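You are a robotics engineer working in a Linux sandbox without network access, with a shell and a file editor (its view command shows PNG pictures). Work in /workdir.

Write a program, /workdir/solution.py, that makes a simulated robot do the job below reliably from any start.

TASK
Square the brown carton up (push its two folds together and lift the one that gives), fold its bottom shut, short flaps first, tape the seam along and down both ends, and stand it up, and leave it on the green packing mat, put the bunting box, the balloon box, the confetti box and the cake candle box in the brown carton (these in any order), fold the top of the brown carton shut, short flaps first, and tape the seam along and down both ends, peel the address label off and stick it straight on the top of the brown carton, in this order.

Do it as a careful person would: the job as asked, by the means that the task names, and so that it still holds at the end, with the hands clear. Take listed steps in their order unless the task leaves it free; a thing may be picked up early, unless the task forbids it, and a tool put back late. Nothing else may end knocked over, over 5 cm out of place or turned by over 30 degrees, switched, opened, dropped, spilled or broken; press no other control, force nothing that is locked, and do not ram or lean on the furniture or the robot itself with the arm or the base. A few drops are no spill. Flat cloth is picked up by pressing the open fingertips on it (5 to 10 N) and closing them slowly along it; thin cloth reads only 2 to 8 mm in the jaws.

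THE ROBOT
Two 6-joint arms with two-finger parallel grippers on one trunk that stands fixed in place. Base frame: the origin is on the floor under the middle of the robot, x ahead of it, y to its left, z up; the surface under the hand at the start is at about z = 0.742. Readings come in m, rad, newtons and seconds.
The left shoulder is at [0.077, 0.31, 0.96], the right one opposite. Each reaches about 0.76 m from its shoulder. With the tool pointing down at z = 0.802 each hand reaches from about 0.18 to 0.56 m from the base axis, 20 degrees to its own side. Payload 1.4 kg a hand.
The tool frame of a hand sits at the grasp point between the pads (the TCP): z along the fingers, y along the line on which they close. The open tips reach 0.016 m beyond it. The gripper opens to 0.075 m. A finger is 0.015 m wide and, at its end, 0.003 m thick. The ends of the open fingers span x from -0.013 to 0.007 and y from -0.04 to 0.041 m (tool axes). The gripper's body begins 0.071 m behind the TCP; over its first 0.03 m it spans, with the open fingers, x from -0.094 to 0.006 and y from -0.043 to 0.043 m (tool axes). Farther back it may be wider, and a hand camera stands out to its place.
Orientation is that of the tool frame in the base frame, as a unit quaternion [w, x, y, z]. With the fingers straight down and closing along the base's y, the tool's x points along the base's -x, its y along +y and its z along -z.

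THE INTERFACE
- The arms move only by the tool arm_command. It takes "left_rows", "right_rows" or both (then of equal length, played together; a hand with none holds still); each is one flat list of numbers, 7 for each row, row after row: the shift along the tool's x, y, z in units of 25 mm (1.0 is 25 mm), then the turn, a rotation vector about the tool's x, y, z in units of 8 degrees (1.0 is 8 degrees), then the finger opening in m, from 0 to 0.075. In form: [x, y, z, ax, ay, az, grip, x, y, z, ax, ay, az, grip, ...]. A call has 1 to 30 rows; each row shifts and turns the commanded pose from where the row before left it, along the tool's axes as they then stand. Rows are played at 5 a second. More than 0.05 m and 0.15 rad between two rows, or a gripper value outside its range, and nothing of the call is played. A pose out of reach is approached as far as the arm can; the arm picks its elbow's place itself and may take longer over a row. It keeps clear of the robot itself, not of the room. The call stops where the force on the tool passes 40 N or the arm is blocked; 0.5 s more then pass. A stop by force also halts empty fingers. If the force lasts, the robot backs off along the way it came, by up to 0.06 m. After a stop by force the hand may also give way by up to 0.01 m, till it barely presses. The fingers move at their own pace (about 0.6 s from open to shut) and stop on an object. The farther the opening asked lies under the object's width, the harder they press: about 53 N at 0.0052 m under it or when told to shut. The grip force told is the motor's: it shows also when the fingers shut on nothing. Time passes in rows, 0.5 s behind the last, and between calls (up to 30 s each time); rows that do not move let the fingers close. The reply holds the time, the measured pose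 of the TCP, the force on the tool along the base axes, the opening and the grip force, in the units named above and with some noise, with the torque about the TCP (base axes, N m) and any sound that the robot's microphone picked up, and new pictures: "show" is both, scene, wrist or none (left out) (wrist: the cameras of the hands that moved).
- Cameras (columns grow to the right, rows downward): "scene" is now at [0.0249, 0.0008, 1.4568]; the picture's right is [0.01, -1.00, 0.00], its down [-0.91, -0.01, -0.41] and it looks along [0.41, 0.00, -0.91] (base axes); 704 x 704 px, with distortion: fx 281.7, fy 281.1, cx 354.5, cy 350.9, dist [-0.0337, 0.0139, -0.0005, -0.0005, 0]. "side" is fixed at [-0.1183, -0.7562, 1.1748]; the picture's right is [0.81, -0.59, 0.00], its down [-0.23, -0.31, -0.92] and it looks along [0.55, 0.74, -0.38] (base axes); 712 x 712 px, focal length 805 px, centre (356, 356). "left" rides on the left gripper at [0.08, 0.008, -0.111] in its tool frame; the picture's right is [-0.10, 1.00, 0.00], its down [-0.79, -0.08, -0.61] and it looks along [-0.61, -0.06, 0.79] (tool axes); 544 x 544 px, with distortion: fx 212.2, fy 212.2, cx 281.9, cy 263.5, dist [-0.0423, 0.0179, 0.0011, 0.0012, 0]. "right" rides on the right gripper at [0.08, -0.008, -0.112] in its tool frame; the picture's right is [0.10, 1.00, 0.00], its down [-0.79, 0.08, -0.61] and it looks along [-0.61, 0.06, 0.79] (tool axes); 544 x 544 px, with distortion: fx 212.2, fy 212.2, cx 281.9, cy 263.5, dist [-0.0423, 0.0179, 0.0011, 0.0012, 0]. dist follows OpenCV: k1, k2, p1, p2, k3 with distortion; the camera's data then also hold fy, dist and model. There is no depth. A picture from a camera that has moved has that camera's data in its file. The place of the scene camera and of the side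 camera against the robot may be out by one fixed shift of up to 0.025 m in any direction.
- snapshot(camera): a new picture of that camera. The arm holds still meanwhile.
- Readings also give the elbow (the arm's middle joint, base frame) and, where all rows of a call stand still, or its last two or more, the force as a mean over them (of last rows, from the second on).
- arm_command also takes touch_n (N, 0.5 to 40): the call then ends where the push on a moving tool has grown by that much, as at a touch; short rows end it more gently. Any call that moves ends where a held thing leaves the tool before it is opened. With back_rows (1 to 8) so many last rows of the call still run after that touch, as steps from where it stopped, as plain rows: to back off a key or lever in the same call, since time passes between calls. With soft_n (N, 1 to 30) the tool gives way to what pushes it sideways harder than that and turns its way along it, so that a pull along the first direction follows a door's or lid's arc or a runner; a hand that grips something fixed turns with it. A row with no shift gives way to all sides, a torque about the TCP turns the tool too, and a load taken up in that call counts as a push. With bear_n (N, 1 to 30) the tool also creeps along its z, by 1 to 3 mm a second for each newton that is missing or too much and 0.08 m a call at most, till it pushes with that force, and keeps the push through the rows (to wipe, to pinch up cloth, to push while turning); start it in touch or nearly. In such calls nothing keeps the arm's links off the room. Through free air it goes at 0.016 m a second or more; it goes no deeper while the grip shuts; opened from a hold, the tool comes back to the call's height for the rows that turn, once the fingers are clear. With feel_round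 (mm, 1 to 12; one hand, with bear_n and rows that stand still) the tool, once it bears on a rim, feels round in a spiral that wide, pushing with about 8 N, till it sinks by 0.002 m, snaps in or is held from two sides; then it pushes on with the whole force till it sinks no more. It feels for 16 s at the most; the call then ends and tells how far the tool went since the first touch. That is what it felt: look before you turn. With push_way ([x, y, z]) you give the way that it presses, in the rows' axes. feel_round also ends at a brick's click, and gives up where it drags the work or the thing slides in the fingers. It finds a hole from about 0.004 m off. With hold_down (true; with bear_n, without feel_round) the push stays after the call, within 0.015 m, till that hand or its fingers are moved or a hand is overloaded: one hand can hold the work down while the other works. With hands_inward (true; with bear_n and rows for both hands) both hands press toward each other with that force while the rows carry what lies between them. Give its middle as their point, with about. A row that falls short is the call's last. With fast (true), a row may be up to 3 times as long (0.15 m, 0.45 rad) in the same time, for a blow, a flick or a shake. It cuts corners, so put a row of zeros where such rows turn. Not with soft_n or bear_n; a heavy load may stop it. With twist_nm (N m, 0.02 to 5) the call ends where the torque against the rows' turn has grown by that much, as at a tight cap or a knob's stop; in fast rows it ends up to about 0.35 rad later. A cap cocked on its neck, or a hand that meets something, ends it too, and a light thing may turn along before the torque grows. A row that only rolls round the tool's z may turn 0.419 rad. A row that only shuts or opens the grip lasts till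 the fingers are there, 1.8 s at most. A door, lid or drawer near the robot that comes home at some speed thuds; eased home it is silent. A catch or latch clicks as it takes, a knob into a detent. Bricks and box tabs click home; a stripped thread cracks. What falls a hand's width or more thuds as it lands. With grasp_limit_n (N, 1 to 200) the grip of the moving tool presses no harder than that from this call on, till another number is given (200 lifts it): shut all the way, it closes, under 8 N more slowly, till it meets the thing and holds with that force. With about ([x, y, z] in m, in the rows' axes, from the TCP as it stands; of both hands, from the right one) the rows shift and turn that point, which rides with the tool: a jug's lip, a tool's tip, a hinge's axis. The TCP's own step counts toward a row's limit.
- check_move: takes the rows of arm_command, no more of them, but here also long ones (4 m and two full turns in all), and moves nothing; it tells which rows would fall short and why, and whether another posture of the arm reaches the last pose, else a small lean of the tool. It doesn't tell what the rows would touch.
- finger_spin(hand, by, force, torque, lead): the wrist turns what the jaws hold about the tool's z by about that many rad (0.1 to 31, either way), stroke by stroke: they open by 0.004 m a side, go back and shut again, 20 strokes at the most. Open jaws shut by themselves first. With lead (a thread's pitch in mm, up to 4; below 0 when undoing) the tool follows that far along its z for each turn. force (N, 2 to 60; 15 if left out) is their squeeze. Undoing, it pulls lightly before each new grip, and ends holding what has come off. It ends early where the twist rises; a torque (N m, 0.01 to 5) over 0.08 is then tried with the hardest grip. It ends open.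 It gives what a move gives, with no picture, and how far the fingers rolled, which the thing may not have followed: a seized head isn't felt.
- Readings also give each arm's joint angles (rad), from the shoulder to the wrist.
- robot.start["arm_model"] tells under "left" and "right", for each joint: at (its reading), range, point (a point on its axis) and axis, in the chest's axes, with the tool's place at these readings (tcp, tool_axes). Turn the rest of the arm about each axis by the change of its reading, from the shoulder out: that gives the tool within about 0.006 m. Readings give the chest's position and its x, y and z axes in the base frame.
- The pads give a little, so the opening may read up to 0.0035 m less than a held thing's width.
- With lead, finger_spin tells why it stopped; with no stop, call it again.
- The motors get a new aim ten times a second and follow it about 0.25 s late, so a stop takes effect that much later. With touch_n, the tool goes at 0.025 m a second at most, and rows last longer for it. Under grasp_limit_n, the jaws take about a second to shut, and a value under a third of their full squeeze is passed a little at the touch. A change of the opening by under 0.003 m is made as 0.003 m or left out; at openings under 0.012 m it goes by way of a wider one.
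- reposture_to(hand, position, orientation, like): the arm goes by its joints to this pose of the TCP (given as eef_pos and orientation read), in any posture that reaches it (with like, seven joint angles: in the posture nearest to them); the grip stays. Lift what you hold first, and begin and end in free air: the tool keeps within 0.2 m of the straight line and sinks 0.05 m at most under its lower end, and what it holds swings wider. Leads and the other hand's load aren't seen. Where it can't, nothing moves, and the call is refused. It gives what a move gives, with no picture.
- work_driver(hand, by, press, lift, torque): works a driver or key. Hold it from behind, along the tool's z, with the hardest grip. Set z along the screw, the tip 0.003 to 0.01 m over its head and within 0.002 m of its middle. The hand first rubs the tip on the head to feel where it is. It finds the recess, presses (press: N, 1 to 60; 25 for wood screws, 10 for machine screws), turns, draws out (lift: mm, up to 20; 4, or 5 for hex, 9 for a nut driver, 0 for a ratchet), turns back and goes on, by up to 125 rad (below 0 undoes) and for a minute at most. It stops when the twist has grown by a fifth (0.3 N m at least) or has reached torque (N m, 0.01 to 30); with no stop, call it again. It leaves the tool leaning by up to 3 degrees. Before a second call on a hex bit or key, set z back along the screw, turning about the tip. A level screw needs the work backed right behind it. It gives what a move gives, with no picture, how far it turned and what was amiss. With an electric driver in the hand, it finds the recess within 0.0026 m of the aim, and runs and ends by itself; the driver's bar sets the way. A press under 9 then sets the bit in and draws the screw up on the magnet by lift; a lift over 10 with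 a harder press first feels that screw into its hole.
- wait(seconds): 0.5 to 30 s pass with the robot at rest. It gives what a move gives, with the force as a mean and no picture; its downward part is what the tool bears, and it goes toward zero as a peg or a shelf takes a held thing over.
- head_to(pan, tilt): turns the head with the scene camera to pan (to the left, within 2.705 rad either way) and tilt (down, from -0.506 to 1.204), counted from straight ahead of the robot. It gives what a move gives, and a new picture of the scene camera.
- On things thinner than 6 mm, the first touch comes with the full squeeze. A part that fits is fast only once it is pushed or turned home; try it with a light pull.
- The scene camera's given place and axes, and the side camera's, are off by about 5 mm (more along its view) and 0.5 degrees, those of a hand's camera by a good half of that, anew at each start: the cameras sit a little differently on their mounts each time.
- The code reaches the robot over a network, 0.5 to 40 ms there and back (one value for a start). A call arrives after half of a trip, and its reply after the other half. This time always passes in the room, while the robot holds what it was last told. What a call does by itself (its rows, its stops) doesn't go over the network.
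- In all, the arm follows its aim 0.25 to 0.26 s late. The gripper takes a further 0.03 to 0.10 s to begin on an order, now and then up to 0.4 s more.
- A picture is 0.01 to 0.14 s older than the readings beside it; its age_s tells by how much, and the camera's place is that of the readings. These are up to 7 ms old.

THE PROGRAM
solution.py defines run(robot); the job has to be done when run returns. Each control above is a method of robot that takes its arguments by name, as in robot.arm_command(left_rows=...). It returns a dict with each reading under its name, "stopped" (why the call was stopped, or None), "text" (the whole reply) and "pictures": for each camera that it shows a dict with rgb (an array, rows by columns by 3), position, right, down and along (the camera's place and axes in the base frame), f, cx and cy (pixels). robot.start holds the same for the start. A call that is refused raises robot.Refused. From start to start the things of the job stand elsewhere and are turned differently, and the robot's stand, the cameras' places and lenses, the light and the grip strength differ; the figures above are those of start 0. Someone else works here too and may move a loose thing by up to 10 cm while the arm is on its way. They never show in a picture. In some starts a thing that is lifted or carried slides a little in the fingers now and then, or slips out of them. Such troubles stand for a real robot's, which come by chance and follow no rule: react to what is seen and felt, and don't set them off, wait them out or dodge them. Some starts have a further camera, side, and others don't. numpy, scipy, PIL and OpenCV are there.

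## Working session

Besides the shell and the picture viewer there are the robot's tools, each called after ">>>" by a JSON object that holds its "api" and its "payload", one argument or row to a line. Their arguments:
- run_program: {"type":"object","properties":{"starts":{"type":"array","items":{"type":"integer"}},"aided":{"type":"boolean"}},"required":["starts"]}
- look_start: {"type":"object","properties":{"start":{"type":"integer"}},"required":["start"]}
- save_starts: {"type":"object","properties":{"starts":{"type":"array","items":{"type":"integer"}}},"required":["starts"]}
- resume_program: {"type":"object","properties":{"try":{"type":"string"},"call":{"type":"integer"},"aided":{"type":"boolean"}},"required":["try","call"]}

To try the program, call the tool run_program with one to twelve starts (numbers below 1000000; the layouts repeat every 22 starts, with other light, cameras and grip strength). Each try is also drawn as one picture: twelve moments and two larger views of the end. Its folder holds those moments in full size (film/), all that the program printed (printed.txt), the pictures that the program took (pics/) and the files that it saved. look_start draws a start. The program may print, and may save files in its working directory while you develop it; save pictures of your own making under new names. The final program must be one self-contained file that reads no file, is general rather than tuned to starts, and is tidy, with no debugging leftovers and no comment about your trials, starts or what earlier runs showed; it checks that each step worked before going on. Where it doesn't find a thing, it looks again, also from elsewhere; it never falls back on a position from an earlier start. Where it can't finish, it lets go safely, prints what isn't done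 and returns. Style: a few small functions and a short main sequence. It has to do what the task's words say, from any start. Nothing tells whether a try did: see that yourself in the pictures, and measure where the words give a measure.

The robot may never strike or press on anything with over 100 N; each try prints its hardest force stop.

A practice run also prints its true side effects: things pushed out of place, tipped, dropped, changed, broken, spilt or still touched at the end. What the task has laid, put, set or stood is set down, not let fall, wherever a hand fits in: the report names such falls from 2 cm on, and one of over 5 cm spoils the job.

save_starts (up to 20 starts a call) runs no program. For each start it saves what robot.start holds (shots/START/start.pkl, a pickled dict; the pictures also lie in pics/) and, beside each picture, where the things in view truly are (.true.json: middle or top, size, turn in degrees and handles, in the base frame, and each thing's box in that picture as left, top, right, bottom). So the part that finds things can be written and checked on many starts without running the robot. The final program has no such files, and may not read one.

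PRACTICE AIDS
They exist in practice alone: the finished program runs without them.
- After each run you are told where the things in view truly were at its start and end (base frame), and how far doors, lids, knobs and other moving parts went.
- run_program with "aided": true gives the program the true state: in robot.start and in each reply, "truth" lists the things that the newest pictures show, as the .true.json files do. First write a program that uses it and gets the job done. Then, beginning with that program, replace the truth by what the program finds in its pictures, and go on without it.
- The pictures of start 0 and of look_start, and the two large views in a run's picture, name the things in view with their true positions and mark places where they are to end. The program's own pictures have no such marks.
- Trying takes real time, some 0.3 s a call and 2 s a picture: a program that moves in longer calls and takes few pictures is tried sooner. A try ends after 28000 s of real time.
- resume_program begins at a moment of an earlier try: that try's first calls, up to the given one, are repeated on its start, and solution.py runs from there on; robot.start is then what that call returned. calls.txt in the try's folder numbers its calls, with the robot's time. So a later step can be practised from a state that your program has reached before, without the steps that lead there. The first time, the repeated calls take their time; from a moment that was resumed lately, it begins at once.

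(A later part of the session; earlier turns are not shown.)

```bash
cd /workdir; ls; wc -l src/*.py; cat build.sh; cat src/a_geom.py src/b_cam.py
```

```text
D7.pkl
__pycache__
a1.py
a2.py
b1.py
build.sh
dev.py
dry.py
e1.py
e10.py
e11.py
e12.py
e13.py
e14.py
e15.py
e16.py
e17.py
e18.py
e19.py
e2.py
e20.py
e21.py
e22.py
e23.py
e24.py
e25.py
e26.py
e27.py
e3.py
e4.py
e5.py
e6.py
e7.py
e8.py
e9.py
g1.py
k1.py
k2.py
k3.py
k4.py
k5.py
k6.py
kin.py
last.sh
lay.py
lib.py
lib0.py
mont.py
p1.py
pics
runs
shots
solution.py
src
start0
t1.py
tgrid.py
tools_montage.py
top.py
v
vis0.py
  151 src/a_geom.py
  125 src/b_cam.py
  220 src/c_move.py
  135 src/d_plan.py
   83 src/e_carton.py
   49 src/g_handle.py
  109 src/h_square.py
  120 src/i_flaps.py
  108 src/j_gun.py
  144 src/z_dev.py
 1244 total
#!/bin/bash
cd /workdir; cat src/[a-y]_*.py src/z_dev.py $1 > solution.py; python3 -m py_compile solution.py
import contextlib
import copy
import heapq
from itertools import product

import cv2
import numpy as np
from scipy.optimize import least_squares
from scipy.spatial.transform import Rotation

DEG = np.pi / 180
SIDE = {"left": 1, "right": -1}
OPEN, TIP = 0.075, 0.016


class Failed(Exception):
    """A step that cannot be finished."""


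# ---------------------------------------------------------------- geometry

def V(*a):
    return np.array(a, float)


X, Y, Z = np.eye(3)
DOWN = np.diag([-1.0, 1.0, -1.0])


def unit(v):
    return np.asarray(v, float) / np.linalg.norm(v)


def rot(v):
    return cv2.Rodrigues(np.asarray(v, float))[0]


def rotvec(R):
    return Rotation.from_matrix(R).as_rotvec()


def wrap(a, period=2 * np.pi):
    return (a + period / 2) % period - period / 2


def frame(z, x):
    """The tool axes with the fingers along z and the camera's side toward x."""
    z = unit(z)
    x = unit(x - z * (x @ z))
    return np.column_stack([x, np.cross(z, x), z])


def between(a, b, t):
    return a[0] + (b[0] - a[0]) * t, a[1] @ rot(rotvec(a[1].T @ b[1]) * t)


# ---------------------------------------------------------------- arm kinematics

LOW = V(-2.583, -1.536, 0.035, -1.536, 0.035, -2.059)
HIGH = V(2.583, 2.059, 3.054, 1.536, 3.107, 2.059)
UPPER, FORE = 0.264, np.hypot(0.245, 0.06)
GIVE = 1 / V(340, 380, 300, 13.8, 14.2, 10.8)
FLEX = V(0.001, 0.001, 0.001, 0.011, 0.007, 0.007)
CAMERA = V(0.08, 0, -0.111)


def shoulder(side):
    return V(0.06, 0.3 * SIDE[side], 0.96)


def joints_for(side, p, R):
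    """The six joint angles for a tool pose, and the room left to the nearest limit."""
    w = p - 0.1662 * R[:, 2] - 0.044 * R[:, 0] - shoulder(side)
    yaw = np.arctan2(w[1], w[0])
    A = rot(-yaw * Z) @ R
    swing, pitch = np.arcsin(np.clip(A[1, 2], -1, 1)), np.arctan2(-A[2, 2], A[0, 2])
    B = rot(-swing * Z) @ rot(-pitch * Y) @ A
    r, z = np.hypot(w[0], w[1]) - 0.02 - 0.074 * np.cos(pitch), w[2] + 0.074 * np.sin(pitch)
    d = np.hypot(r, z)
    lift = np.arctan2(r, z) - np.arccos(np.clip((UPPER**2 + d * d - FORE**2) / (2 * UPPER * d), -1, 1))
    fore = np.arctan2(UPPER * np.cos(lift) - z, r - UPPER * np.sin(lift)) + np.arctan2(0.06, 0.245)
    q = V(yaw, lift, fore - lift + np.pi / 2, pitch - fore, swing + np.pi / 2, np.arctan2(B[2, 1], B[1, 1]))
    return q, min((q - LOW).min(), (HIGH - q).min(), (0.511 - d) * 8)


def chain(side, q):
    """The tool's pose for six joint angles, with a point on each joint's axis and the axes."""
    links = [(Z, 0, 0.02 * X), (Y, 0, UPPER * Z), (Y, np.pi / 2, V(0.245, 0, 0.06)),
             (Y, 0, 0.074 * X), (Z, np.pi / 2, 0 * X), (X, 0, 0 * X)]
    p, R, points, axes = shoulder(side), np.eye(3), [], []
    for angle, (axis, zero, link) in zip(q, links):
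        points.append(p)
        axes.append(R @ axis)
        R = R @ rot(axis * (angle - zero))
        p = p + R @ link
    R = R @ rot(Y * np.pi / 2)
    return p + R @ V(0.044, 0, 0.1662), R, np.array(points), np.array(axes)


def error_terms(side, p, R):
    """How joint offsets, sag, the arm's seat and the camera's seat each shift and turn the tool."""
    _, _, P, A = chain(side, joints_for(side, p, R)[0])
    J = np.vstack([np.cross(A, p - P).T, A.T])
    masses = [((P[1] + P[2]) / 2, 1.0, 1), ((P[2] + P[3]) / 2, 0.9, 2), (P[4], 0.5, 3), (P[4] + R[:, 2] * 0.06, 0.8, 5)]
    load = [sum(np.cross(c - P[i], -9.8 * m * Z) @ A[i] for c, m, k in masses if k >= i) for i in range(6)]
    seat, lens = np.eye(6), np.kron(np.eye(2), R)
    seat[:3, 3:] = np.cross(np.eye(3), p - P[0]).T
    lens[:3, 3:] = np.cross(R.T, -R @ CAMERA).T
    return np.hstack([J, (J * load)[:, 1:5], seat, lens])


ERROR_MEAN = np.r_[np.zeros(6), 0.001, 0.0, 0.011, 0.007, np.zeros(12)]
ERROR_SPREAD = np.r_[0.015, 0.015, 0.02, 0.03, 0.03, 0.03, 0.001, 0.001, 0.004, 0.006,
                     0.012, 0.012, 0.004, 0.01, 0.01, 0.012, [0.002] * 3, [0.005] * 3]


# ---------------------------------------------------------------- the room that an arm takes

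FINGER = np.array([(0, 0.002, 0.013, 0.004), (-0.004, 0.003, 0, 0.007), (0, 0.005, -0.02, 0.007), (-0.025, 0.005, -0.02, 0.007),
                   (-0.002, 0.008, -0.04, 0.009), (-0.045, 0.008, -0.04, 0.009), (-0.002, 0.015, -0.057, 0.009),
                   (-0.045, 0.015, -0.057, 0.009), (-0.087, 0.015, -0.057, 0.009)])
PALM = np.array([(x, y, -0.074, 0.013) for x in (-0.005, -0.045, -0.085) for y in (-0.031, 0, 0.031)]
                + [(-0.044, 0, z, 0.031) for z in (-0.1, -0.13, -0.165)]
                + [(0.015, 0, -0.122, 0.008), (0.045, 0, -0.122, 0.008), (0.087, 0, -0.12, 0.019)])


def balls(side, pose, opening=0.0):
    """Balls (x, y, z, radius) that fill the hand and the arm; the first two are the fingertips."""
    p, R = pose
    fingers = np.stack([(FINGER + [0, opening / 2, 0, 0]) * [1, s, 1, 1] for s in (1, -1)], 1).reshape(-1, 4)
    hand = np.vstack([fingers, PALM])
    _, _, P, A = chain(side, joints_for(side, p, R)[0])
    arm = [(*(P[4] + A[4] * 0.06), 0.04), (*(P[4] + (P[3] - P[4]) * 0.6), 0.036), (*P[3], 0.04), (*P[2], 0.05)]
    bend = P[2] + np.cross(unit(P[3] - P[2]), A[2]) * 0.06
    arm += [(*(bend + (P[3] - bend) * t), 0.036) for t in (0.1, 0.3, 0.5, 0.7, 0.85)]
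    return np.vstack([np.column_stack([p + hand[:, :3] @ R.T, hand[:, 3]]), arm])


class Block:
    """A box in the room: its middle, its axes and its half sizes."""

    def __init__(self, p, R, half):
        self.p, self.R, self.half = np.asarray(p, float), R, np.asarray(half, float)

    def clearance(self, balls):
        d = abs((balls[:, :3] - self.p) @ self.R) - self.half
        return (np.linalg.norm(np.maximum(d, 0), axis=1) + np.minimum(d.max(1), 0) - balls[:, 3]).min()


PLINTH = Block(V(0.04, 0, 0.816), np.eye(3), V(0.12, 0.45, 0.05))
TABLE = Block(V(0.6, 0, 0.64), np.eye(3), V(0.5, 1, 0.1))


# ---------------------------------------------------------------- cameras

class Camera:
    """One picture, its colours balanced on the table, with the place it was taken from."""

    def __init__(self, shot):
        self.rgb = shot["rgb"]
        self.p = np.array(shot["position"], float)
        self.R = Rotation.from_matrix(np.column_stack([shot["right"], shot["down"], shot["along"]])).as_matrix()
        self.f, self.c = V(shot["f"], shot.get("fy", shot["f"])), V(shot["cx"], shot["cy"])
        self.k = np.array(shot.get("dist", [0] * 5), float)
        some = self.rgb[::4, ::4].reshape(-1, 3).astype(np.float32)
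        grey = some[(np.ptp(some, axis=1) < 0.33 * some.mean(1)) & (some.max(1) < 250)]
        white = np.median(grey[grey.mean(1) >= np.percentile(grey.mean(1), 70)], 0)
        self.image = self.rgb.astype(np.float32) / white

    def pixel(self, P):
        Q = (np.asarray(P, float) - self.p) @ self.R
        depth = np.maximum(Q[..., 2], 1e-3)
        x, y = np.clip(Q[..., 0] / depth, -3, 3), np.clip(Q[..., 1] / depth, -3, 3)
        k, r = self.k, x * x + y * y
        g = 1 + r * (k[0] + r * (k[1] + r * k[4]))
        return np.stack([x * g + 2 * k[2] * x * y + k[3] * (r + 2 * x * x),
                         y * g + k[2] * (r + 2 * y * y) + 2 * k[3] * x * y], -1) * self.f + self.c

    def ray(self, uv):
        uv = np.asarray(uv, float)
        K = np.array([[self.f[0], 0, self.c[0]], [0, self.f[1], self.c[1]], [0, 0, 1]])
        xy = cv2.undistortPoints(uv.reshape(-1, 1, 2), K, self.k).reshape(uv.shape)
        return np.concatenate([xy, np.ones(xy.shape[:-1] + (1,))], -1) @ self.R.T

    def on_level(self, uv, z):
        d = self.ray(uv)
        return self.p + d * ((z - self.p[2]) / d[..., 2:])

    def moved(self, x, pivot):
        cam, R = copy.copy(self), rot(x[3:6])
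        cam.R, cam.p = R @ self.R, pivot + R @ (self.p - pivot) + x[:3]
        return cam


def sample(image, uv):
    """The image's values at these pixels; nan outside it."""
    flat = uv.reshape(len(uv), -1, 2).astype(np.float32)
    out = cv2.remap(image, flat[..., 0], flat[..., 1], cv2.INTER_LINEAR, borderValue=(np.nan,) * 4)
    return out.reshape(uv.shape[:-1] + image.shape[2:])


# ---------------------------------------------------------------- the mat as a measuring grid

MAT = V(0.16, 0.22)


def mat_green(image):
    r, g, b = np.moveaxis(cv2.blur(image, (3, 3)), -1, 0)
    return (g > 1.2 * r) & (g > 0.98 * b) & (b > 0.92 * r) & (g > 0.14) & (g < 0.75)


def mat_marks(step=0.0125):
    """Points on the mat's printed lines and on its rim, their normals, and which are on the rim."""
    xs, ys = np.arange(-0.1375, 0.14, step), np.arange(-0.1875, 0.19, step)
    marks = [(x, y, 0, 1, 0) for y in np.arange(-4, 5) * 0.05 for x in xs if abs(x % 0.05 - 0.025) > 0.006]
    marks += [(x, y, 1, 0, 0) for x in np.arange(-2.5, 3) * 0.05 for y in ys if abs(wrap(y, 0.05)) > 0.006]
    for s in (1, -1):
        marks += [(x, s * MAT[1], 0, s, 1) for x in np.arange(-0.15, 0.151, step)]
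        marks += [(s * MAT[0], y, s, 0, 1) for y in np.arange(-0.2125, 0.213, step)]
    m = np.array(marks)
    return m[:, :2] @ [X, Y], m[:, 2:4] @ [X, Y], m[:, 4] > 0


def rough_mat_fit(cam, mat, pivot, green, spread):
    """The shift and turn of the camera that bring green inside the mat's rim and white outside it."""
    white = cv2.erode((cam.image.min(2) > 0.7).astype(np.uint8), np.ones((7, 7)))

    def rays(mask):
        d = cam.ray(np.argwhere(mask[::5, ::5] > 0)[:, ::-1] * 5.0) if mask[::5, ::5].any() else np.zeros((0, 3))
        d = d[d[:, 2] < -0.3]
        P = cam.p + d * ((mat[2] - cam.p[2]) / d[:, 2:]) - mat
        return d[(abs(P[:, :2]) < MAT + 0.08).all(1)]

    inside, outside = rays(cv2.erode(green, np.ones((3, 3)))), rays(white)
    d, sign = np.vstack([inside, outside]), np.r_[np.ones(len(inside)), -np.ones(len(outside))]

    def misfit(x):
        p, e = cam.moved(x, pivot).p, d @ rot(x[3:]).T
        P = p + e * ((mat[2] - p[2]) / e[:, 2:]) - mat
        return np.r_[np.maximum(0, sign * (abs(P[:, :2]) - MAT).max(1) + 0.003) / 0.008, 2 * x / spread]

    return least_squares(misfit, np.zeros(6), loss="cauchy", x_scale=spread, max_nfev=25).x


def fit_to_mat(cam, mat, pivot, spread, rough=False):
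    """The shift and turn about pivot that put the camera where the mat's lines say, with its covariance."""
    marks, normals, rim = mat_marks()
    green, light = mat_green(cam.image).astype(np.float32), np.ascontiguousarray(cam.image[..., 0])
    x = rough_mat_fit(cam, mat, pivot, green, spread) if rough else np.zeros(6)
    for reach in (0.018, 0.012, 0.007, 0.005):
        now, t, k = cam.moved(x, pivot), np.arange(-reach - 0.006, reach + 0.00601, 0.0005), 12
        uv = now.pixel(mat + marks[:, None] + normals[:, None] * t[:, None])
        lum, on = cv2.blur(sample(light, uv), (3, 1)), sample(green, uv) > 0.5
        before, after = lum[:, :-2 * k], lum[:, 2 * k:]
        line = (lum[:, k:-k] - np.maximum(before, after)) * (on[:, :-2 * k] & on[:, 2 * k:])
        edge = (lum[:, k + 2:2 - k] - lum[:, k - 2:-k - 2]) * (on[:, :-2 * k] & (after > 0.6)) * 1.5
        score = cv2.blur(np.nan_to_num(np.where(rim[:, None], edge, line)), (3, 1))
        best = score.argmax(1)
        i = np.flatnonzero((score.max(1) > 0.06) & (best > 0) & (best < score.shape[1] - 1)
                           & ((mat + marks - now.p) @ now.R[:, 2] > 0.04))
        if len(i) < 30:
            return None
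        a, b, c = (score[i, best[i] + n] for n in (-1, 0, 1))
        found = t[best[i] + k] + 0.00025 * (a - c) / np.minimum(a - 2 * b + c, -1e-6)
        d = (mat + marks[i] + normals[i] * found[:, None] - now.p) @ now.R
        weight = np.minimum(np.linalg.norm(uv[i, -1] - uv[i, 0], axis=1) / np.ptp(t), 1200) / (100 * reach)

        def misfit(x):
            there = cam.moved(x, pivot)
            e = d @ there.R.T
            P = there.p + e * ((mat[2] - there.p[2]) / e[:, 2:]) - mat
            return np.r_[((P - marks[i]) * normals[i]).sum(1) * weight, x / spread]

        fit = least_squares(misfit, x, loss="cauchy", x_scale=spread)
        x = fit.x
    return (x, np.linalg.inv(fit.jac.T @ fit.jac)) if np.median(abs(fit.fun[:-6])) < 0.8 else None
```

```bash
cd /workdir; cat src/c_move.py src/d_plan.py
```

```text
# ---------------------------------------------------------------- moving

class Hand:
    """One arm: its last commanded pose, and what is known of how its readings differ from the truth."""

    def __init__(self, side, reply):
        self.side, self.s = side, SIDE[side]
        self.read(reply)
        self.aim, self.grip, self.trim = self.reading, OPEN, np.zeros(3)
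        self.hold()
        self.error, self.doubt = ERROR_MEAN.copy(), np.diag(ERROR_SPREAD**2)

    def hold(self, load=np.zeros((0, 4)), weight=0.0, centre=0 * Z):
        """Note what the hand holds: balls that fill it, its weight and its centre of gravity, in the tool's axes."""
        self.load, self.weight, self.centre = load, weight, centre

    def read(self, reply):
        w, x, y, z = reply[self.side + "_orientation"]
        self.reading = np.array(reply[self.side + "_eef_pos"]), Rotation.from_quat([x, y, z, w]).as_matrix()
        self.force = np.array(reply.get(self.side + "_mean force", reply[self.side + "_contact_force"]))
        self.torque, self.opening = np.array(reply[self.side + "_wrist_torque"]), reply[self.side + "_opening"]
        self.squeeze = reply[self.side + "_finger_force"]

    def offset(self, pose, terms=16):
        return error_terms(self.side, *pose)[:, :terms] @ self.error[:terms]

    def to_true(self, pose):
        e = self.offset(pose)
        return pose[0] + e[:3], rot(e[3:]) @ pose[1]

    def to_reading(self, pose):
        guess = pose
        for _ in range(2):
            e = self.offset(guess)
            guess = pose[0] - e[:3], rot(-e[3:]) @ pose[1]
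        return guess

    def learn(self, H, seen, noise):
        gain = self.doubt @ H.T @ np.linalg.inv(H @ self.doubt @ H.T + noise)
        self.error = self.error + gain @ (seen - H @ self.error)
        self.doubt = self.doubt - gain @ H @ self.doubt

    def room(self, pose):
        return joints_for(self.side, *self.to_reading(pose))[1]

    def body(self, pose):
        """Balls that fill the arm, the hand and what it holds."""
        held = np.column_stack([pose[0] + self.load[:, :3] @ pose[1].T, self.load[:, 3]])
        return np.vstack([balls(self.side, pose[:2], pose[2] if len(pose) > 2 else self.grip), held])

    @property
    def pose(self):
        return self.to_true(self.reading)

    def command(self, pose):
        """What to aim at so that the hand comes to this pose while it exerts the pose's force there."""
        p, R = self.to_reading(pose[:2])
        wrench = self.weight * np.r_[Z, np.cross(R @ self.centre, Z)]
        if len(pose) > 3:
            wrench += np.r_[pose[3], np.cross(R[:, 2] * TIP, pose[3])] if len(pose[3]) == 3 else pose[3]
        if wrench.any():
            q = joints_for(self.side, p, R)[0]
            _, _, P, A = chain(self.side, q)
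            p, R = chain(self.side, q + (GIVE + FLEX) * (np.cross(A, p - P) @ wrench[:3] + A @ wrench[3:]))[:2]
        return p + self.trim, R


class Rig:
    """The robot, with absolute moves in the frame in which the head camera sees the mat."""

    def __init__(self, robot):
        self.robot, self.reply = robot, robot.start
        self.left, self.right = self.hands = [Hand(side, robot.start) for side in SIDE]
        self.mat, self.things = None, {}

    def call(self, name, **args):
        self.reply = getattr(self.robot, name)(**args)
        for hand in self.hands:
            if hand.side + "_eef_pos" in self.reply:
                hand.read(self.reply)
        return self.reply

    def play(self, tracks, **options):
        """Play one (pose as read, opening) a row for each hand; tell whether something stopped it."""
        length = max(len(track) for track in tracks.values())
        tracks = {hand: track + track[-1:] * (length - len(track)) for hand, track in tracks.items()}
        for first in range(0, length, 30):
            parts, args = {hand: track[first:first + 30] for hand, track in tracks.items()}, {}
            for hand, part in parts.items():
                (p, R), rows = hand.aim, []
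                for (p1, R1), grip in part:
                    rows += [*(R.T @ (p1 - p) / 0.025), *(rotvec(R.T @ R1) / (8 * DEG)), grip]
                    p, R = p1, R1
                args[hand.side + "_rows"] = [float(v) for v in rows]
            reply = self.call("arm_command", **args, **options)
            stopped = reply["stopped"] or ("out of reach" if "out of reach" in reply["text"] else None)
            for hand, part in parts.items():
                if stopped and "measured one" in stopped:
                    hand.aim = hand.reading
                elif stopped:
                    poses = [hand.aim] + [pose for pose, _ in part]
                    fine = [between(a, b, t) for a, b in zip(poses, poses[1:]) for t in np.linspace(0, 1, 11)]
                    hand.aim = min(fine, key=lambda pose: gap(pose, hand.reading))
                else:
                    hand.aim = part[-1][0]
                hand.grip = part[-1][1]
            if stopped:
                return stopped
        return None

    def move(self, paths, speed=0.2, turn=0.7, rest=0, **options):
        """Lead each hand through its waypoints (position, axes[, opening]), in step with the other."""
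        legs = max(len(path) for path in paths.values())
        tracks = {hand: [] for hand in paths}
        last = {hand: (hand.aim, hand.grip) for hand in paths}
        for leg in range(legs):
            ends = {hand: (hand.command(path[leg]), path[leg][2] if len(path[leg]) > 2 else last[hand][1])
                    if leg < len(path) else last[hand] for hand, path in paths.items()}
            rows = max(rows_needed(last[hand][0], ends[hand][0], speed, turn) for hand in paths)
            for hand in paths:
                tracks[hand] += [(between(last[hand][0], ends[hand][0], (n + 1) / rows), ends[hand][1])
                                 for n in range(rows)]
            last = ends
        for hand, track in tracks.items():
            if min(joints_for(hand.side, *pose)[1] for pose, _ in track) < 0:
                raise Failed(f"a move of the {hand.side} hand is out of reach")
            track += track[-1:] * rest
        return self.play(tracks, **options)

    def swing(self, goals, **options):
        """Bring each hand to its pose by turning all joints evenly."""
        tracks = {}
        for hand, goal in goals.items():
            if hand.room(goal[:2]) < 0:
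                raise Failed(f"a pose of the {hand.side} hand is out of reach")
            hand.trim = np.zeros(3)
            grip = goal[2] if len(goal) > 2 else hand.grip
            tracks[hand] = [(pose, grip) for pose in sweep(hand.side, hand.aim, hand.command(goal))]
        return self.play(tracks, **options)

    def travel(self, hand, goal, blocks=()):
        """Bring a hand to a pose, round the things, these blocks and the other hand."""
        other = self.other(hand)
        vias = route(hand, goal, [*self.things.values(), *blocks], other.body(other.pose))
        hand.trim = np.zeros(3)
        aims = [hand.aim] + [hand.command(pose) for pose in [*vias, goal]]
        track = [(pose, goal[2]) for a, b in zip(aims, aims[1:]) for pose in sweep(hand.side, a, b)]
        if self.play({hand: track}):
            raise Failed(f"the {hand.side} hand was stopped on its way")

    def other(self, hand):
        return self.right if hand is self.left else self.left

    def settle(self, poses, within=0.001, speed=0.1):
        """Go to poses in free air, and take out what the soft joints leave of the way."""
        for _ in range(4):
            self.move({hand: [pose] for hand, pose in poses.items()}, speed=speed, rest=1)
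            misses = {hand: pose[0] - hand.pose[0] for hand, pose in poses.items()}
            if max(np.linalg.norm(miss) for miss in misses.values()) < within:
                break
            for hand, miss in misses.items():
                hand.trim = np.clip(hand.trim + 0.9 * miss, -0.04, 0.04)

    def grip(self, hand, opening, **options):
        self.play({hand: [(hand.aim, opening)] * 2}, **options)
        return hand.opening

    def look(self, hand):
        """A picture of the hand's camera, placed by the mat where that shows; the arm's errors are learnt from it."""
        raw, pivot = Camera(self.call("snapshot", camera=hand.side)["pictures"][hand.side]), hand.reading[0]
        H = error_terms(hand.side, *hand.reading)
        slack = np.r_[[0.0008] * 3, [0.3 * DEG] * 3]
        spread = np.sqrt(np.diag(H @ hand.doubt @ H.T) + slack**2)
        known = H @ hand.error
        cam = raw.moved(known, pivot)
        fit = fit_to_mat(cam, self.mat, pivot + known[:3], 3 * spread, rough=spread[3:].max() > DEG)
        if fit is None or (abs(fit[0]) > 5 * spread).any():
            return cam
        hand.learn(H, known + fit[0], fit[1] + np.diag(slack**2))
        return cam.moved(fit[0], pivot + known[:3])


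def gap(a, b):
    return np.linalg.norm(a[0] - b[0]) + 0.1 * np.linalg.norm(a[1] - b[1])


def sweep(side, a, b, pace=1.0):
    """Poses from a to b with all joints turning evenly, each within one row's reach of the last."""
    q0, q1 = joints_for(side, *a)[0], joints_for(side, *b)[0]
    poses = [chain(side, q0 + (q1 - q0) * t)[:2] for t in np.linspace(0, 1, 9)]
    rows = int(np.ceil(8 / pace * max(max(np.linalg.norm(b[0] - a[0]) / 0.042, np.linalg.norm(rotvec(a[1].T @ b[1])) / 0.135)
                                      for a, b in zip(poses, poses[1:])) + 1e-6))
    return [chain(side, q0 + (q1 - q0) * (n + 1) / rows)[:2] for n in range(rows)]


def rows_needed(a, b, speed, turn):
    return int(max(1, np.ceil(np.linalg.norm(b[0] - a[0]) / (0.2 * speed) - 0.02),
                   np.ceil(np.linalg.norm(rotvec(a[1].T @ b[1])) / (0.2 * turn) - 0.02)))


def parked(hand):
    return V(0.2, 0.5 * hand.s, 0.99), rot(hand.s * 0.5 * Z) @ DOWN


def calibrate(rig):
    """Show each hand's camera the mat from several postures."""
    views = [(-0.07, 0.17, 0.17, -10, 25, 0), (-0.09, 0.10, 0.14, -75, 25, 20), (-0.12, 0.03, 0.13, -20, 5, -25),
             (-0.11, 0.14, 0.14, 50, 25, 25), (-0.02, 0.20, 0.15, -70, 20, -25), (-0.08, 0.12, 0.2, -30, 40, 0)]
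    for hand in rig.hands:
        for x, y, z, yaw, pitch, roll in views:
            R = rot(hand.s * yaw * DEG * Z) @ rot(-pitch * DEG * Y) @ rot(hand.s * roll * DEG * X) @ DOWN
            p = rig.mat + V(x, hand.s * y, z)
            while hand.room((p, R)) < 0.1 and p[0] > 0.25:
                p = p - 0.02 * X
            if hand.room((p, R)) > 0.05:
                rig.swing({hand: (p, R)})
                rig.look(hand)
        rig.swing({hand: parked(hand)})


# ---------------------------------------------------------------- choosing poses

def level(yaw):
    return V(np.cos(yaw), np.sin(yaw), 0)


def bearing(d):
    return np.arctan2(d[1], d[0])


def lean(yaw, pitch, camera=0):
    """Tool axes: fingers toward yaw and pitch below level; the camera under them (0), left (90) or right (-90)."""
    z, left = level(yaw * DEG) * np.cos(pitch * DEG) - Z * np.sin(pitch * DEG), level((yaw + 90) * DEG)
    return frame(z, np.cross(left, z) * np.cos(camera * DEG) + left * np.sin(camera * DEG))


def tips(p, R, opening=0.0):
    """The pose that has the middle of the fingertips at p."""
    return p - R[:, 2] * TIP, R, opening


def low_tip(p, R, opening):
    """The pose that has the lower finger's tip at p."""
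    return tips(p + R[:, 1] * np.sign(R[2, 1]) * (opening / 2 + 0.0015), R, opening)


def apart(a, b):
    return (np.linalg.norm(a[:, None, :3] - b[None, :, :3], axis=2) - a[:, None, 3] - b[None, :, 3]).min()


def room_at(hand, pose, blocks, other=None):
    """The room that a pose leaves to the joints' limits and to the things around (m, roughly)."""
    room = joints_for(hand.side, *pose[:2])[1]
    if room < 0.03:
        return room - 1
    body = hand.body(pose)
    return min(0.15 * room, PLINTH.clearance(body), TABLE.clearance(body[10:]) + 0.004,
               1.0 if other is None else apart(body, other), *[block.clearance(body) for block in blocks])


def margin(hand, path, blocks=(), other=None, floor=-1.0):
    least = 1.0
    for n, pose in enumerate(path):
        least = min(least, room_at(hand, pose, blocks, None if other is None else other[min(n, len(other) - 1)]))
        if least < floor:
            break
    return least


def overhead(hand, x=0.36, y=0.42):
    return V(x, y * hand.s, 1.2), lean(-20 * hand.s, 25), 0.0


def route(hand, goal, blocks, other):
    """The poses by which to swing to the goal so that the way is short and keeps clear."""
    nodes, grip = [hand.pose, goal[:2]], goal[2]
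    for p, R in nodes[:2]:
        back, out = -0.05 * R[:, 2], 0.08 * hand.s * Y
        nodes += [(p + step, R) for step in (0.05 * Z, 0.12 * Z, 0.2 * Z, back, back + 0.08 * Z, out + 0.08 * Z, out + 0.16 * Z)]
    nodes += [parked(hand), (V(0.33, 0.3 * hand.s, 1.06), lean(0, 55)), (V(0.3, 0.45 * hand.s, 0.98), lean(0, 55)),
              overhead(hand)[:2], overhead(hand, 0.44, 0.08)[:2]]
    nodes = nodes[:2] + [node for node in nodes[2:] if hand.room(node) > 0.05]
    ends = min(room_at(hand, (*nodes[0], hand.grip), blocks, other), room_at(hand, goal, blocks, other), 0.003)
    queue, done = [(0.0, 0, (0,), True)], set()
    while queue:
        cost, last, way, checked = heapq.heappop(queue)
        if last in done:
            continue
        if not checked:
            rooms = np.array([room_at(hand, (*pose, grip), blocks, other) for pose in sweep(hand.side, nodes[way[-2]], nodes[last], 0.6)])
            if rooms.min() > ends - 0.006:
                heapq.heappush(queue, (cost + (np.maximum(0, 0.03 - rooms) ** 2).sum() * 4000, last, way, True))
        elif last == 1:
            return [nodes[n] for n in way[1:-1]]
        else:
            done.add(last)
            for n in set(range(len(nodes))) - done:
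                heapq.heappush(queue, (cost + 0.3 + 5 * gap(nodes[last], nodes[n]), n, way + (n,), False))
    raise Failed(f"the {hand.side} hand finds no free way")


def choose(hand, options, blocks=(), other=None, enough=0.025):
    """The first of these paths that leaves enough room, or else the one that leaves most."""
    best, most = None, -np.inf
    for path in options:
        room = margin(hand, path, blocks, other, most)
        if room > most:
            best, most = path, room
        if most >= enough:
            break
    say('   choose', hand.side, '%.3f' % most, best[0][1][:, 2], best[0][1][:, 0], why(hand,best,blocks,other) if most<0.015 else '')  # DEV
    if most < -0.01:
        raise Failed(f"there is no room for the {hand.side} hand")
    return best


def bodies(hand, path):
    return [hand.body(pose) for pose in path]


def leanings(hand, p, pitches=(60, 50, 70, 40), turns=(0, 20, -20, 40, -40)):
    """Easy tool axes for touching the point p from above."""
    ahead = bearing(p - shoulder(hand.side)) / DEG
    return [lean(ahead - hand.s * turn, pitch) for turn in turns for pitch in pitches]


def raised(pose, height):
    return (pose[0] + height * Z, *pose[1:])


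def pushing(pose, force):
    return (*pose[:3], force)


def backed(pose, distance, opening=None):
    return pose[0] - pose[1][:, 2] * distance, pose[1], pose[2] if opening is None else opening


def choose_hand(rig, ways, blocks, hands, enough=0.025):
    """The hand, and the path of those that ways offers for it, that leave most room."""
    offers = []
    for hand in hands:
        with contextlib.suppress(Failed):
            path = choose(hand, ways(hand), blocks, enough=enough)
            offers.append((min(margin(hand, path, blocks), enough) - 0.01 * gap(hand.pose, path[0]), hand, path))
    if not offers:
        raise Failed("neither hand has room")
    return max(offers, key=lambda offer: offer[0])[1:]


def park(rig, hand, carton):
    if gap(hand.pose, parked(hand)) > 0.03:
        rig.travel(hand, (*parked(hand), hand.grip), carton.blocks())
```

```bash
cd /workdir; cat src/e_carton.py src/g_handle.py src/h_square.py
```

```text
# ---------------------------------------------------------------- the carton

LONG, WIDE, TALL, BOARD, FLAP = 0.21, 0.15, 0.101, 0.0035, 0.076
WALLS = ("front", "right", "back", "left")
BOTTOM, TOP = -1, 1


class Carton:
    """The carton: the middle of its front wall's inside, its axes (along, bottom to top, front to back) and its folds."""

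    def __init__(self, p, R, skew=2 * DEG, flaps=None):
        self.p, self.R, self.skew = np.asarray(p, float), R, skew
        self.flaps = flaps or {(wall, end): 0.0 for wall in WALLS for end in (BOTTOM, TOP)}

    def but(self, **changes):
        other = copy.copy(self)
        other.flaps = dict(self.flaps)
        vars(other).update(changes)
        return other

    def spot(self, u, v, w):
        return self.p + self.R @ V(u, v, w)

    @property
    def middle(self):
        return self.spot(WIDE / 2 * np.cos(self.skew), 0, WIDE / 2 * np.sin(self.skew))

    @property
    def top(self):
        return self.middle + (TALL + BOARD) / 2 * Z

    def placed(self, middle, R):
        return self.but(p=middle - R @ self.R.T @ (self.middle - self.p), R=R)

    def wall(self, name):
        """The wall as a block: its x runs round the carton, its z points inward."""
        side, k = WIDE * V(np.cos(self.skew), 0, np.sin(self.skew)), WALLS.index(name)
        corners = [-X * LONG / 2, X * LONG / 2, X * LONG / 2 + side, -X * LONG / 2 + side]
        a, b = corners[k], corners[(k + 1) % 4]
        along = unit(b - a)
        inward = np.cross(along, Y)
        return Block(self.spot(*((a + b) / 2 - inward * BOARD / 2)), self.R @ np.column_stack([along, Y, inward]),
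                     V(np.linalg.norm(b - a) / 2, TALL / 2 - BOARD * (k % 2), BOARD / 2))

    def facing(self, way):
        return min(WALLS, key=lambda name: self.wall(name).R[:, 2] @ way)

    @property
    def seam(self):
        """The way along the carton that leads to the robot's left."""
        return self.R[:, 0] * np.sign(self.R[1, 0])

    @property
    def near(self):
        return self.facing(np.cross(Z, self.seam))

    @property
    def far(self):
        return self.facing(np.cross(self.seam, Z))

    def folded(self, name, angle):
        return self.but(flaps={**self.flaps, (name, self.upper): angle})

    @property
    def upper(self):
        return TOP if self.R[2, 1] > 0 else BOTTOM

    def on_flap(self, name, end, angle=None):
        """The middle of the flap's crease, the way to its free edge, and the way that it folds."""
        wall, angle = self.wall(name), self.flaps[name, end] if angle is None else angle
        out, inward = wall.R[:, 1] * end, wall.R[:, 2]
        return (wall.p + out * wall.half[1], out * np.cos(angle) + inward * np.sin(angle),
                inward * np.cos(angle) - out * np.sin(angle))

    def flap(self, name, end):
        crease, out, inward = self.on_flap(name, end)
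        return Block(crease + out * FLAP / 2, np.column_stack([np.cross(out, inward), out, inward]),
                     V(self.wall(name).half[0] - 0.003, FLAP / 2, BOARD / 2))

    def blocks(self):
        return [self.wall(name) for name in WALLS] + [self.flap(*key) for key in self.flaps]


# ---------------------------------------------------------------- handling the carton by a flap

def turning(carton, goal, angle, height):
    """The steps by which the carton is lifted, turned by angle about its length and set down like goal."""
    rest = rotvec(goal.R @ (rot(carton.seam * angle) @ carton.R).T)
    return [carton, *[carton.placed(V(*(carton.middle + (goal.middle - carton.middle) * t)[:2], height),
                                    rot(rest * t) @ rot(carton.seam * angle * t) @ carton.R)
                      for t in np.linspace(0, 1, int(abs(angle) / 0.39) + 4)], goal]


def take_flap(rig, steps, name, end, hands, grips):
    """Pinch a long flap so that the hand can go through the steps; grips offers where along it, how far out and how slanting."""
    first, flaps = steps[0], [step.flap(name, end) for step in steps]
    crease, out, inward = first.on_flap(name, end)

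    def ways(hand):
        for (along, radius, swing), side in product(grips(hand), (1, -1)):
            z = -out * np.cos(swing * DEG) - hand.s * first.seam * np.sin(swing * DEG)
            p, R = crease + out * radius + first.seam * along, frame(z, np.cross(inward, z) * side)
            poses = [(flap.p + flap.R @ flaps[0].R.T @ (p - flaps[0].p), flap.R @ flaps[0].R.T @ R, 0.0) for flap in flaps]
            yield [backed(poses[0], 0.05, 0.03), (p, R, 0.03), *poses, backed(poses[-1], 0.045, 0.03)]

    hand, path = choose_hand(rig, ways, list(rig.things.values()), hands)
    park(rig, rig.other(hand), first)
    rig.travel(hand, path[0], first.blocks())
    rig.move({hand: path[1:2]}, speed=0.1)
    rig.grip(hand, 0.0, grasp_limit_n=35)
    say('   pinch', hand.opening)  # DEV
    return hand, path[2:]


def lead(rig, hand, path):
    """Go through the path with the pinched flap, and let go."""
    rig.move({hand: path[:-1]}, speed=0.08, turn=0.4, rest=1)
    rig.grip(hand, 0.03)
    rig.move({hand: path[-1:]}, speed=0.1)


def take_near_flap(rig, steps, hands):
    carton = steps[0]
    return take_flap(rig, steps, carton.near, carton.upper, hands,
                     lambda hand: [(hand.s * 0.05, 0.058, swing) for swing in (45, 35, 55)])


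def slide(rig, carton, goal):
    """Draw the standing carton to goal by its near flap."""
    lead(rig, *take_near_flap(rig, turning(carton, goal, 0, carton.middle[2] + 0.003), rig.hands))


# ---------------------------------------------------------------- squaring the carton up

LYING = np.column_stack([-Y, X, Z])


def raise_flap(rig, carton):
    """Slip a fingertip between the two layers and bend the upper flap up, to bare the lower one."""
    u, v, _ = carton.R.T
    yaw, things = bearing(v) / DEG, list(rig.things.values())
    hand = rig.right if yaw > -15 else rig.left
    holder = rig.other(hand)

    def lift(R):
        arc = [pushing(low_tip(carton.spot(0.085, -0.0365 - FLAP * np.cos(a), 0.0027 + FLAP * np.sin(a)), R, OPEN),
                       5 * (np.cos(a) * Z + np.sin(a) * v) * (a > 0)) for a in np.linspace(0, 60, 7) * DEG]
        return [low_tip(carton.spot(0.085, -0.139, 0.0027), R, OPEN)] + arc

    path = choose(hand, [lift(lean(yaw - hand.s * turn, pitch, 90 * hand.s)) for pitch in (38, 32)
                         for turn in (10, 0, 20, -10, 30, -20, 40, 50, 60)], things, enough=0.02)
    holds = [[tips(carton.spot(0.09 - holder.s * 0.055, -0.02, 0.01), R)]
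             for R in leanings(holder, carton.middle, turns=(20, 40, 60, 0, 80), pitches=(60, 50, 45))]
    hold = choose(holder, [way * len(path) for way in holds], things, bodies(hand, path), enough=0.015)[0]
    rig.travel(holder, raised(hold, 0.03), carton.blocks())
    rig.travel(hand, raised(path[0], 0.03), carton.blocks())
    rig.move({holder: [hold, pushing(hold, -16 * Z)], hand: [raised(path[0], 0.008)]}, speed=0.08)
    rig.settle({hand: path[0]}, within=0.0007)
    rig.move({hand: [path[1]]}, speed=0.03)
    rig.move({hand: path[2:]}, speed=0.07, rest=1)
    rig.move({hand: [(path[-1][0] - 0.04 * v + 0.02 * Z, *path[-1][1:3])], holder: [hold, raised(hold, 0.06)]}, speed=0.1)


def shift(rig, carton, goal):
    """Draw the lying carton over the mat, by its raised flap, to lie like goal."""
    along = np.clip((carton.middle - carton.wall("back").p) @ carton.seam, -0.05, 0.05)
    lead(rig, *take_flap(rig, turning(carton, goal, 0, carton.middle[2] + 0.012), "back", BOTTOM, rig.hands,
                         lambda hand: [(along, 0.056, swing) for swing in (0, 20, -20, 40, -40, 60, -60)]))


def upend(rig, carton, goal):
    """Stand the open carton on its top flaps."""
    lead(rig, *take_flap(rig, turning(carton, goal, 90 * DEG, rig.mat[2] + 0.17), "back", BOTTOM, rig.hands,
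                         lambda hand: [(hand.s * (LONG / 2 - 0.02), 0.045, swing) for swing in (80, 65, 95, 50)]))


def fold_walls(rig, carton, angle):
    """Hold the lower layer down, push the free fold toward the other and lift it along its arc up to angle."""
    left, right = rig.hands
    (u, v, _), things = carton.R.T, list(rig.things.values())
    flat = carton.skew < 20 * DEG
    pins = [tips(carton.spot(0.074 if flat else -0.035, -0.098, 0.001), lean(bearing(v) / DEG - turn, 38, 90))
            for turn in ((15, 10, 20) if flat else (5, 15, 25))]
    before, pin = choose(left, [[backed(pin, 0.055), pin] for pin in pins], things, enough=0.015)

    def on_wall(a, R, off=0.0):
        along, out = u * np.cos(a) + Z * np.sin(a), u * np.sin(a) - Z * np.cos(a)
        return tips(carton.spot(LONG / 2, 0, 0) + along * 0.135 + out * (0.006 + off), R)

    def arc(R):
        angles = np.linspace(max(carton.skew, 8 * DEG), angle, 12)
        start = [tips(carton.spot(0.275, 0, -0.0005), R), pushing(tips(carton.spot(0.249, 0, -0.0005), R), -4 * u)]
        if not flat:
            start = [raised(on_wall(carton.skew, R, 0.01), -0.0)] * 2
            start[0] = (start[0][0] + 0.04 * u, R, 0.0)
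        return start + [pushing(on_wall(a, R), 3.5 * (Z * np.cos(a) - u * np.sin(a))) for a in angles]

    path = choose(right, [arc(rot(Z * turn * DEG) @ frame(-Z * np.sin(pitch * DEG) - u * np.cos(pitch * DEG), -v))
                          for pitch in ((50, 45) if flat else (35, 40)) for turn in (0, -20, -40)], things, bodies(left, [pin]))
    rig.travel(right, raised(path[0], 0.02), carton.blocks())
    rig.travel(left, before, carton.blocks())
    rig.move({left: [raised(pin, 0.005), pin, pushing(pin, -15 * Z + 3 * v)]}, speed=0.08)
    rig.settle({right: path[0]})
    rig.move({right: path[1:]}, speed=0.07, rest=1)
    tell(rig, 'folded')  # DEV
    back = np.linspace(angle, max(angle - 72 * DEG, 15 * DEG), 7)
    rig.move({right: [on_wall(a, path[0][1]) for a in back] + [(on_wall(back[-1], path[0][1])[0] + 0.05 * u, path[0][1])]}, speed=0.1)
    rig.move({left: [pin, raised(pin, 0.005), before]}, speed=0.1)


def carry(rig, carton, goal, angle, force=9):
    """Squeeze the carton by its end walls, turn it about its length, and set it down like goal.

    The open fingers of one hand turn it; the shut fingers of the other are its pivot."""
    steps, things = turning(carton, goal, angle, rig.mat[2] + 0.165), list(rig.things.values())

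    def squeeze(hand, axes, opening):
        walls = [step.wall(carton.facing(hand.s * carton.seam)) for step in steps]
        way = [pushing(tips(wall.p - wall.R[:, 2] * (BOARD / 2 + 0.003), axes(wall), opening),
                       wall.R[:, 2] * force + 0.5 * Z) for wall in walls]
        return [(way[0][0] - 0.03 * walls[0].R[:, 2], *way[0][1:3]), *way, (way[-1][0] - 0.03 * walls[-1].R[:, 2], *way[-1][1:3])]

    def drives(hand):
        for tilt, turn, side in product((30, 20, 40), range(0, 360, 15), (1, -1)):
            R = frame(Z * np.cos(tilt * DEG) + level(turn * DEG) * np.sin(tilt * DEG), level(turn * DEG) * side)
            yield squeeze(hand, lambda wall: wall.R @ R, 0.066)

    driver, path = choose_hand(rig, drives, things, rig.hands)
    pivot = rig.other(driver)
    paths = {driver: path, pivot: choose(pivot, [
        squeeze(pivot, lambda wall: lean(bearing(wall.R[:, 2]) / DEG + pivot.s * turn, pitch, camera), 0.0)
        for pitch, turn, camera in product((30, 35), (20, 30), (0, 45, -45))], things)}
    for hand in rig.hands:
        rig.travel(hand, paths[hand][0], carton.blocks())
    rig.move({hand: [path[1][:3], path[1]] for hand, path in paths.items()}, speed=0.05, rest=1)
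    tell(rig, 'squeezed')  # DEV
    rig.move({hand: path[2:-1] for hand, path in paths.items()}, speed=0.08, turn=0.4, rest=1)
    tell(rig, 'down')  # DEV
    rig.move({hand: [path[-2][:3], path[-1]] for hand, path in paths.items()}, speed=0.05)
```

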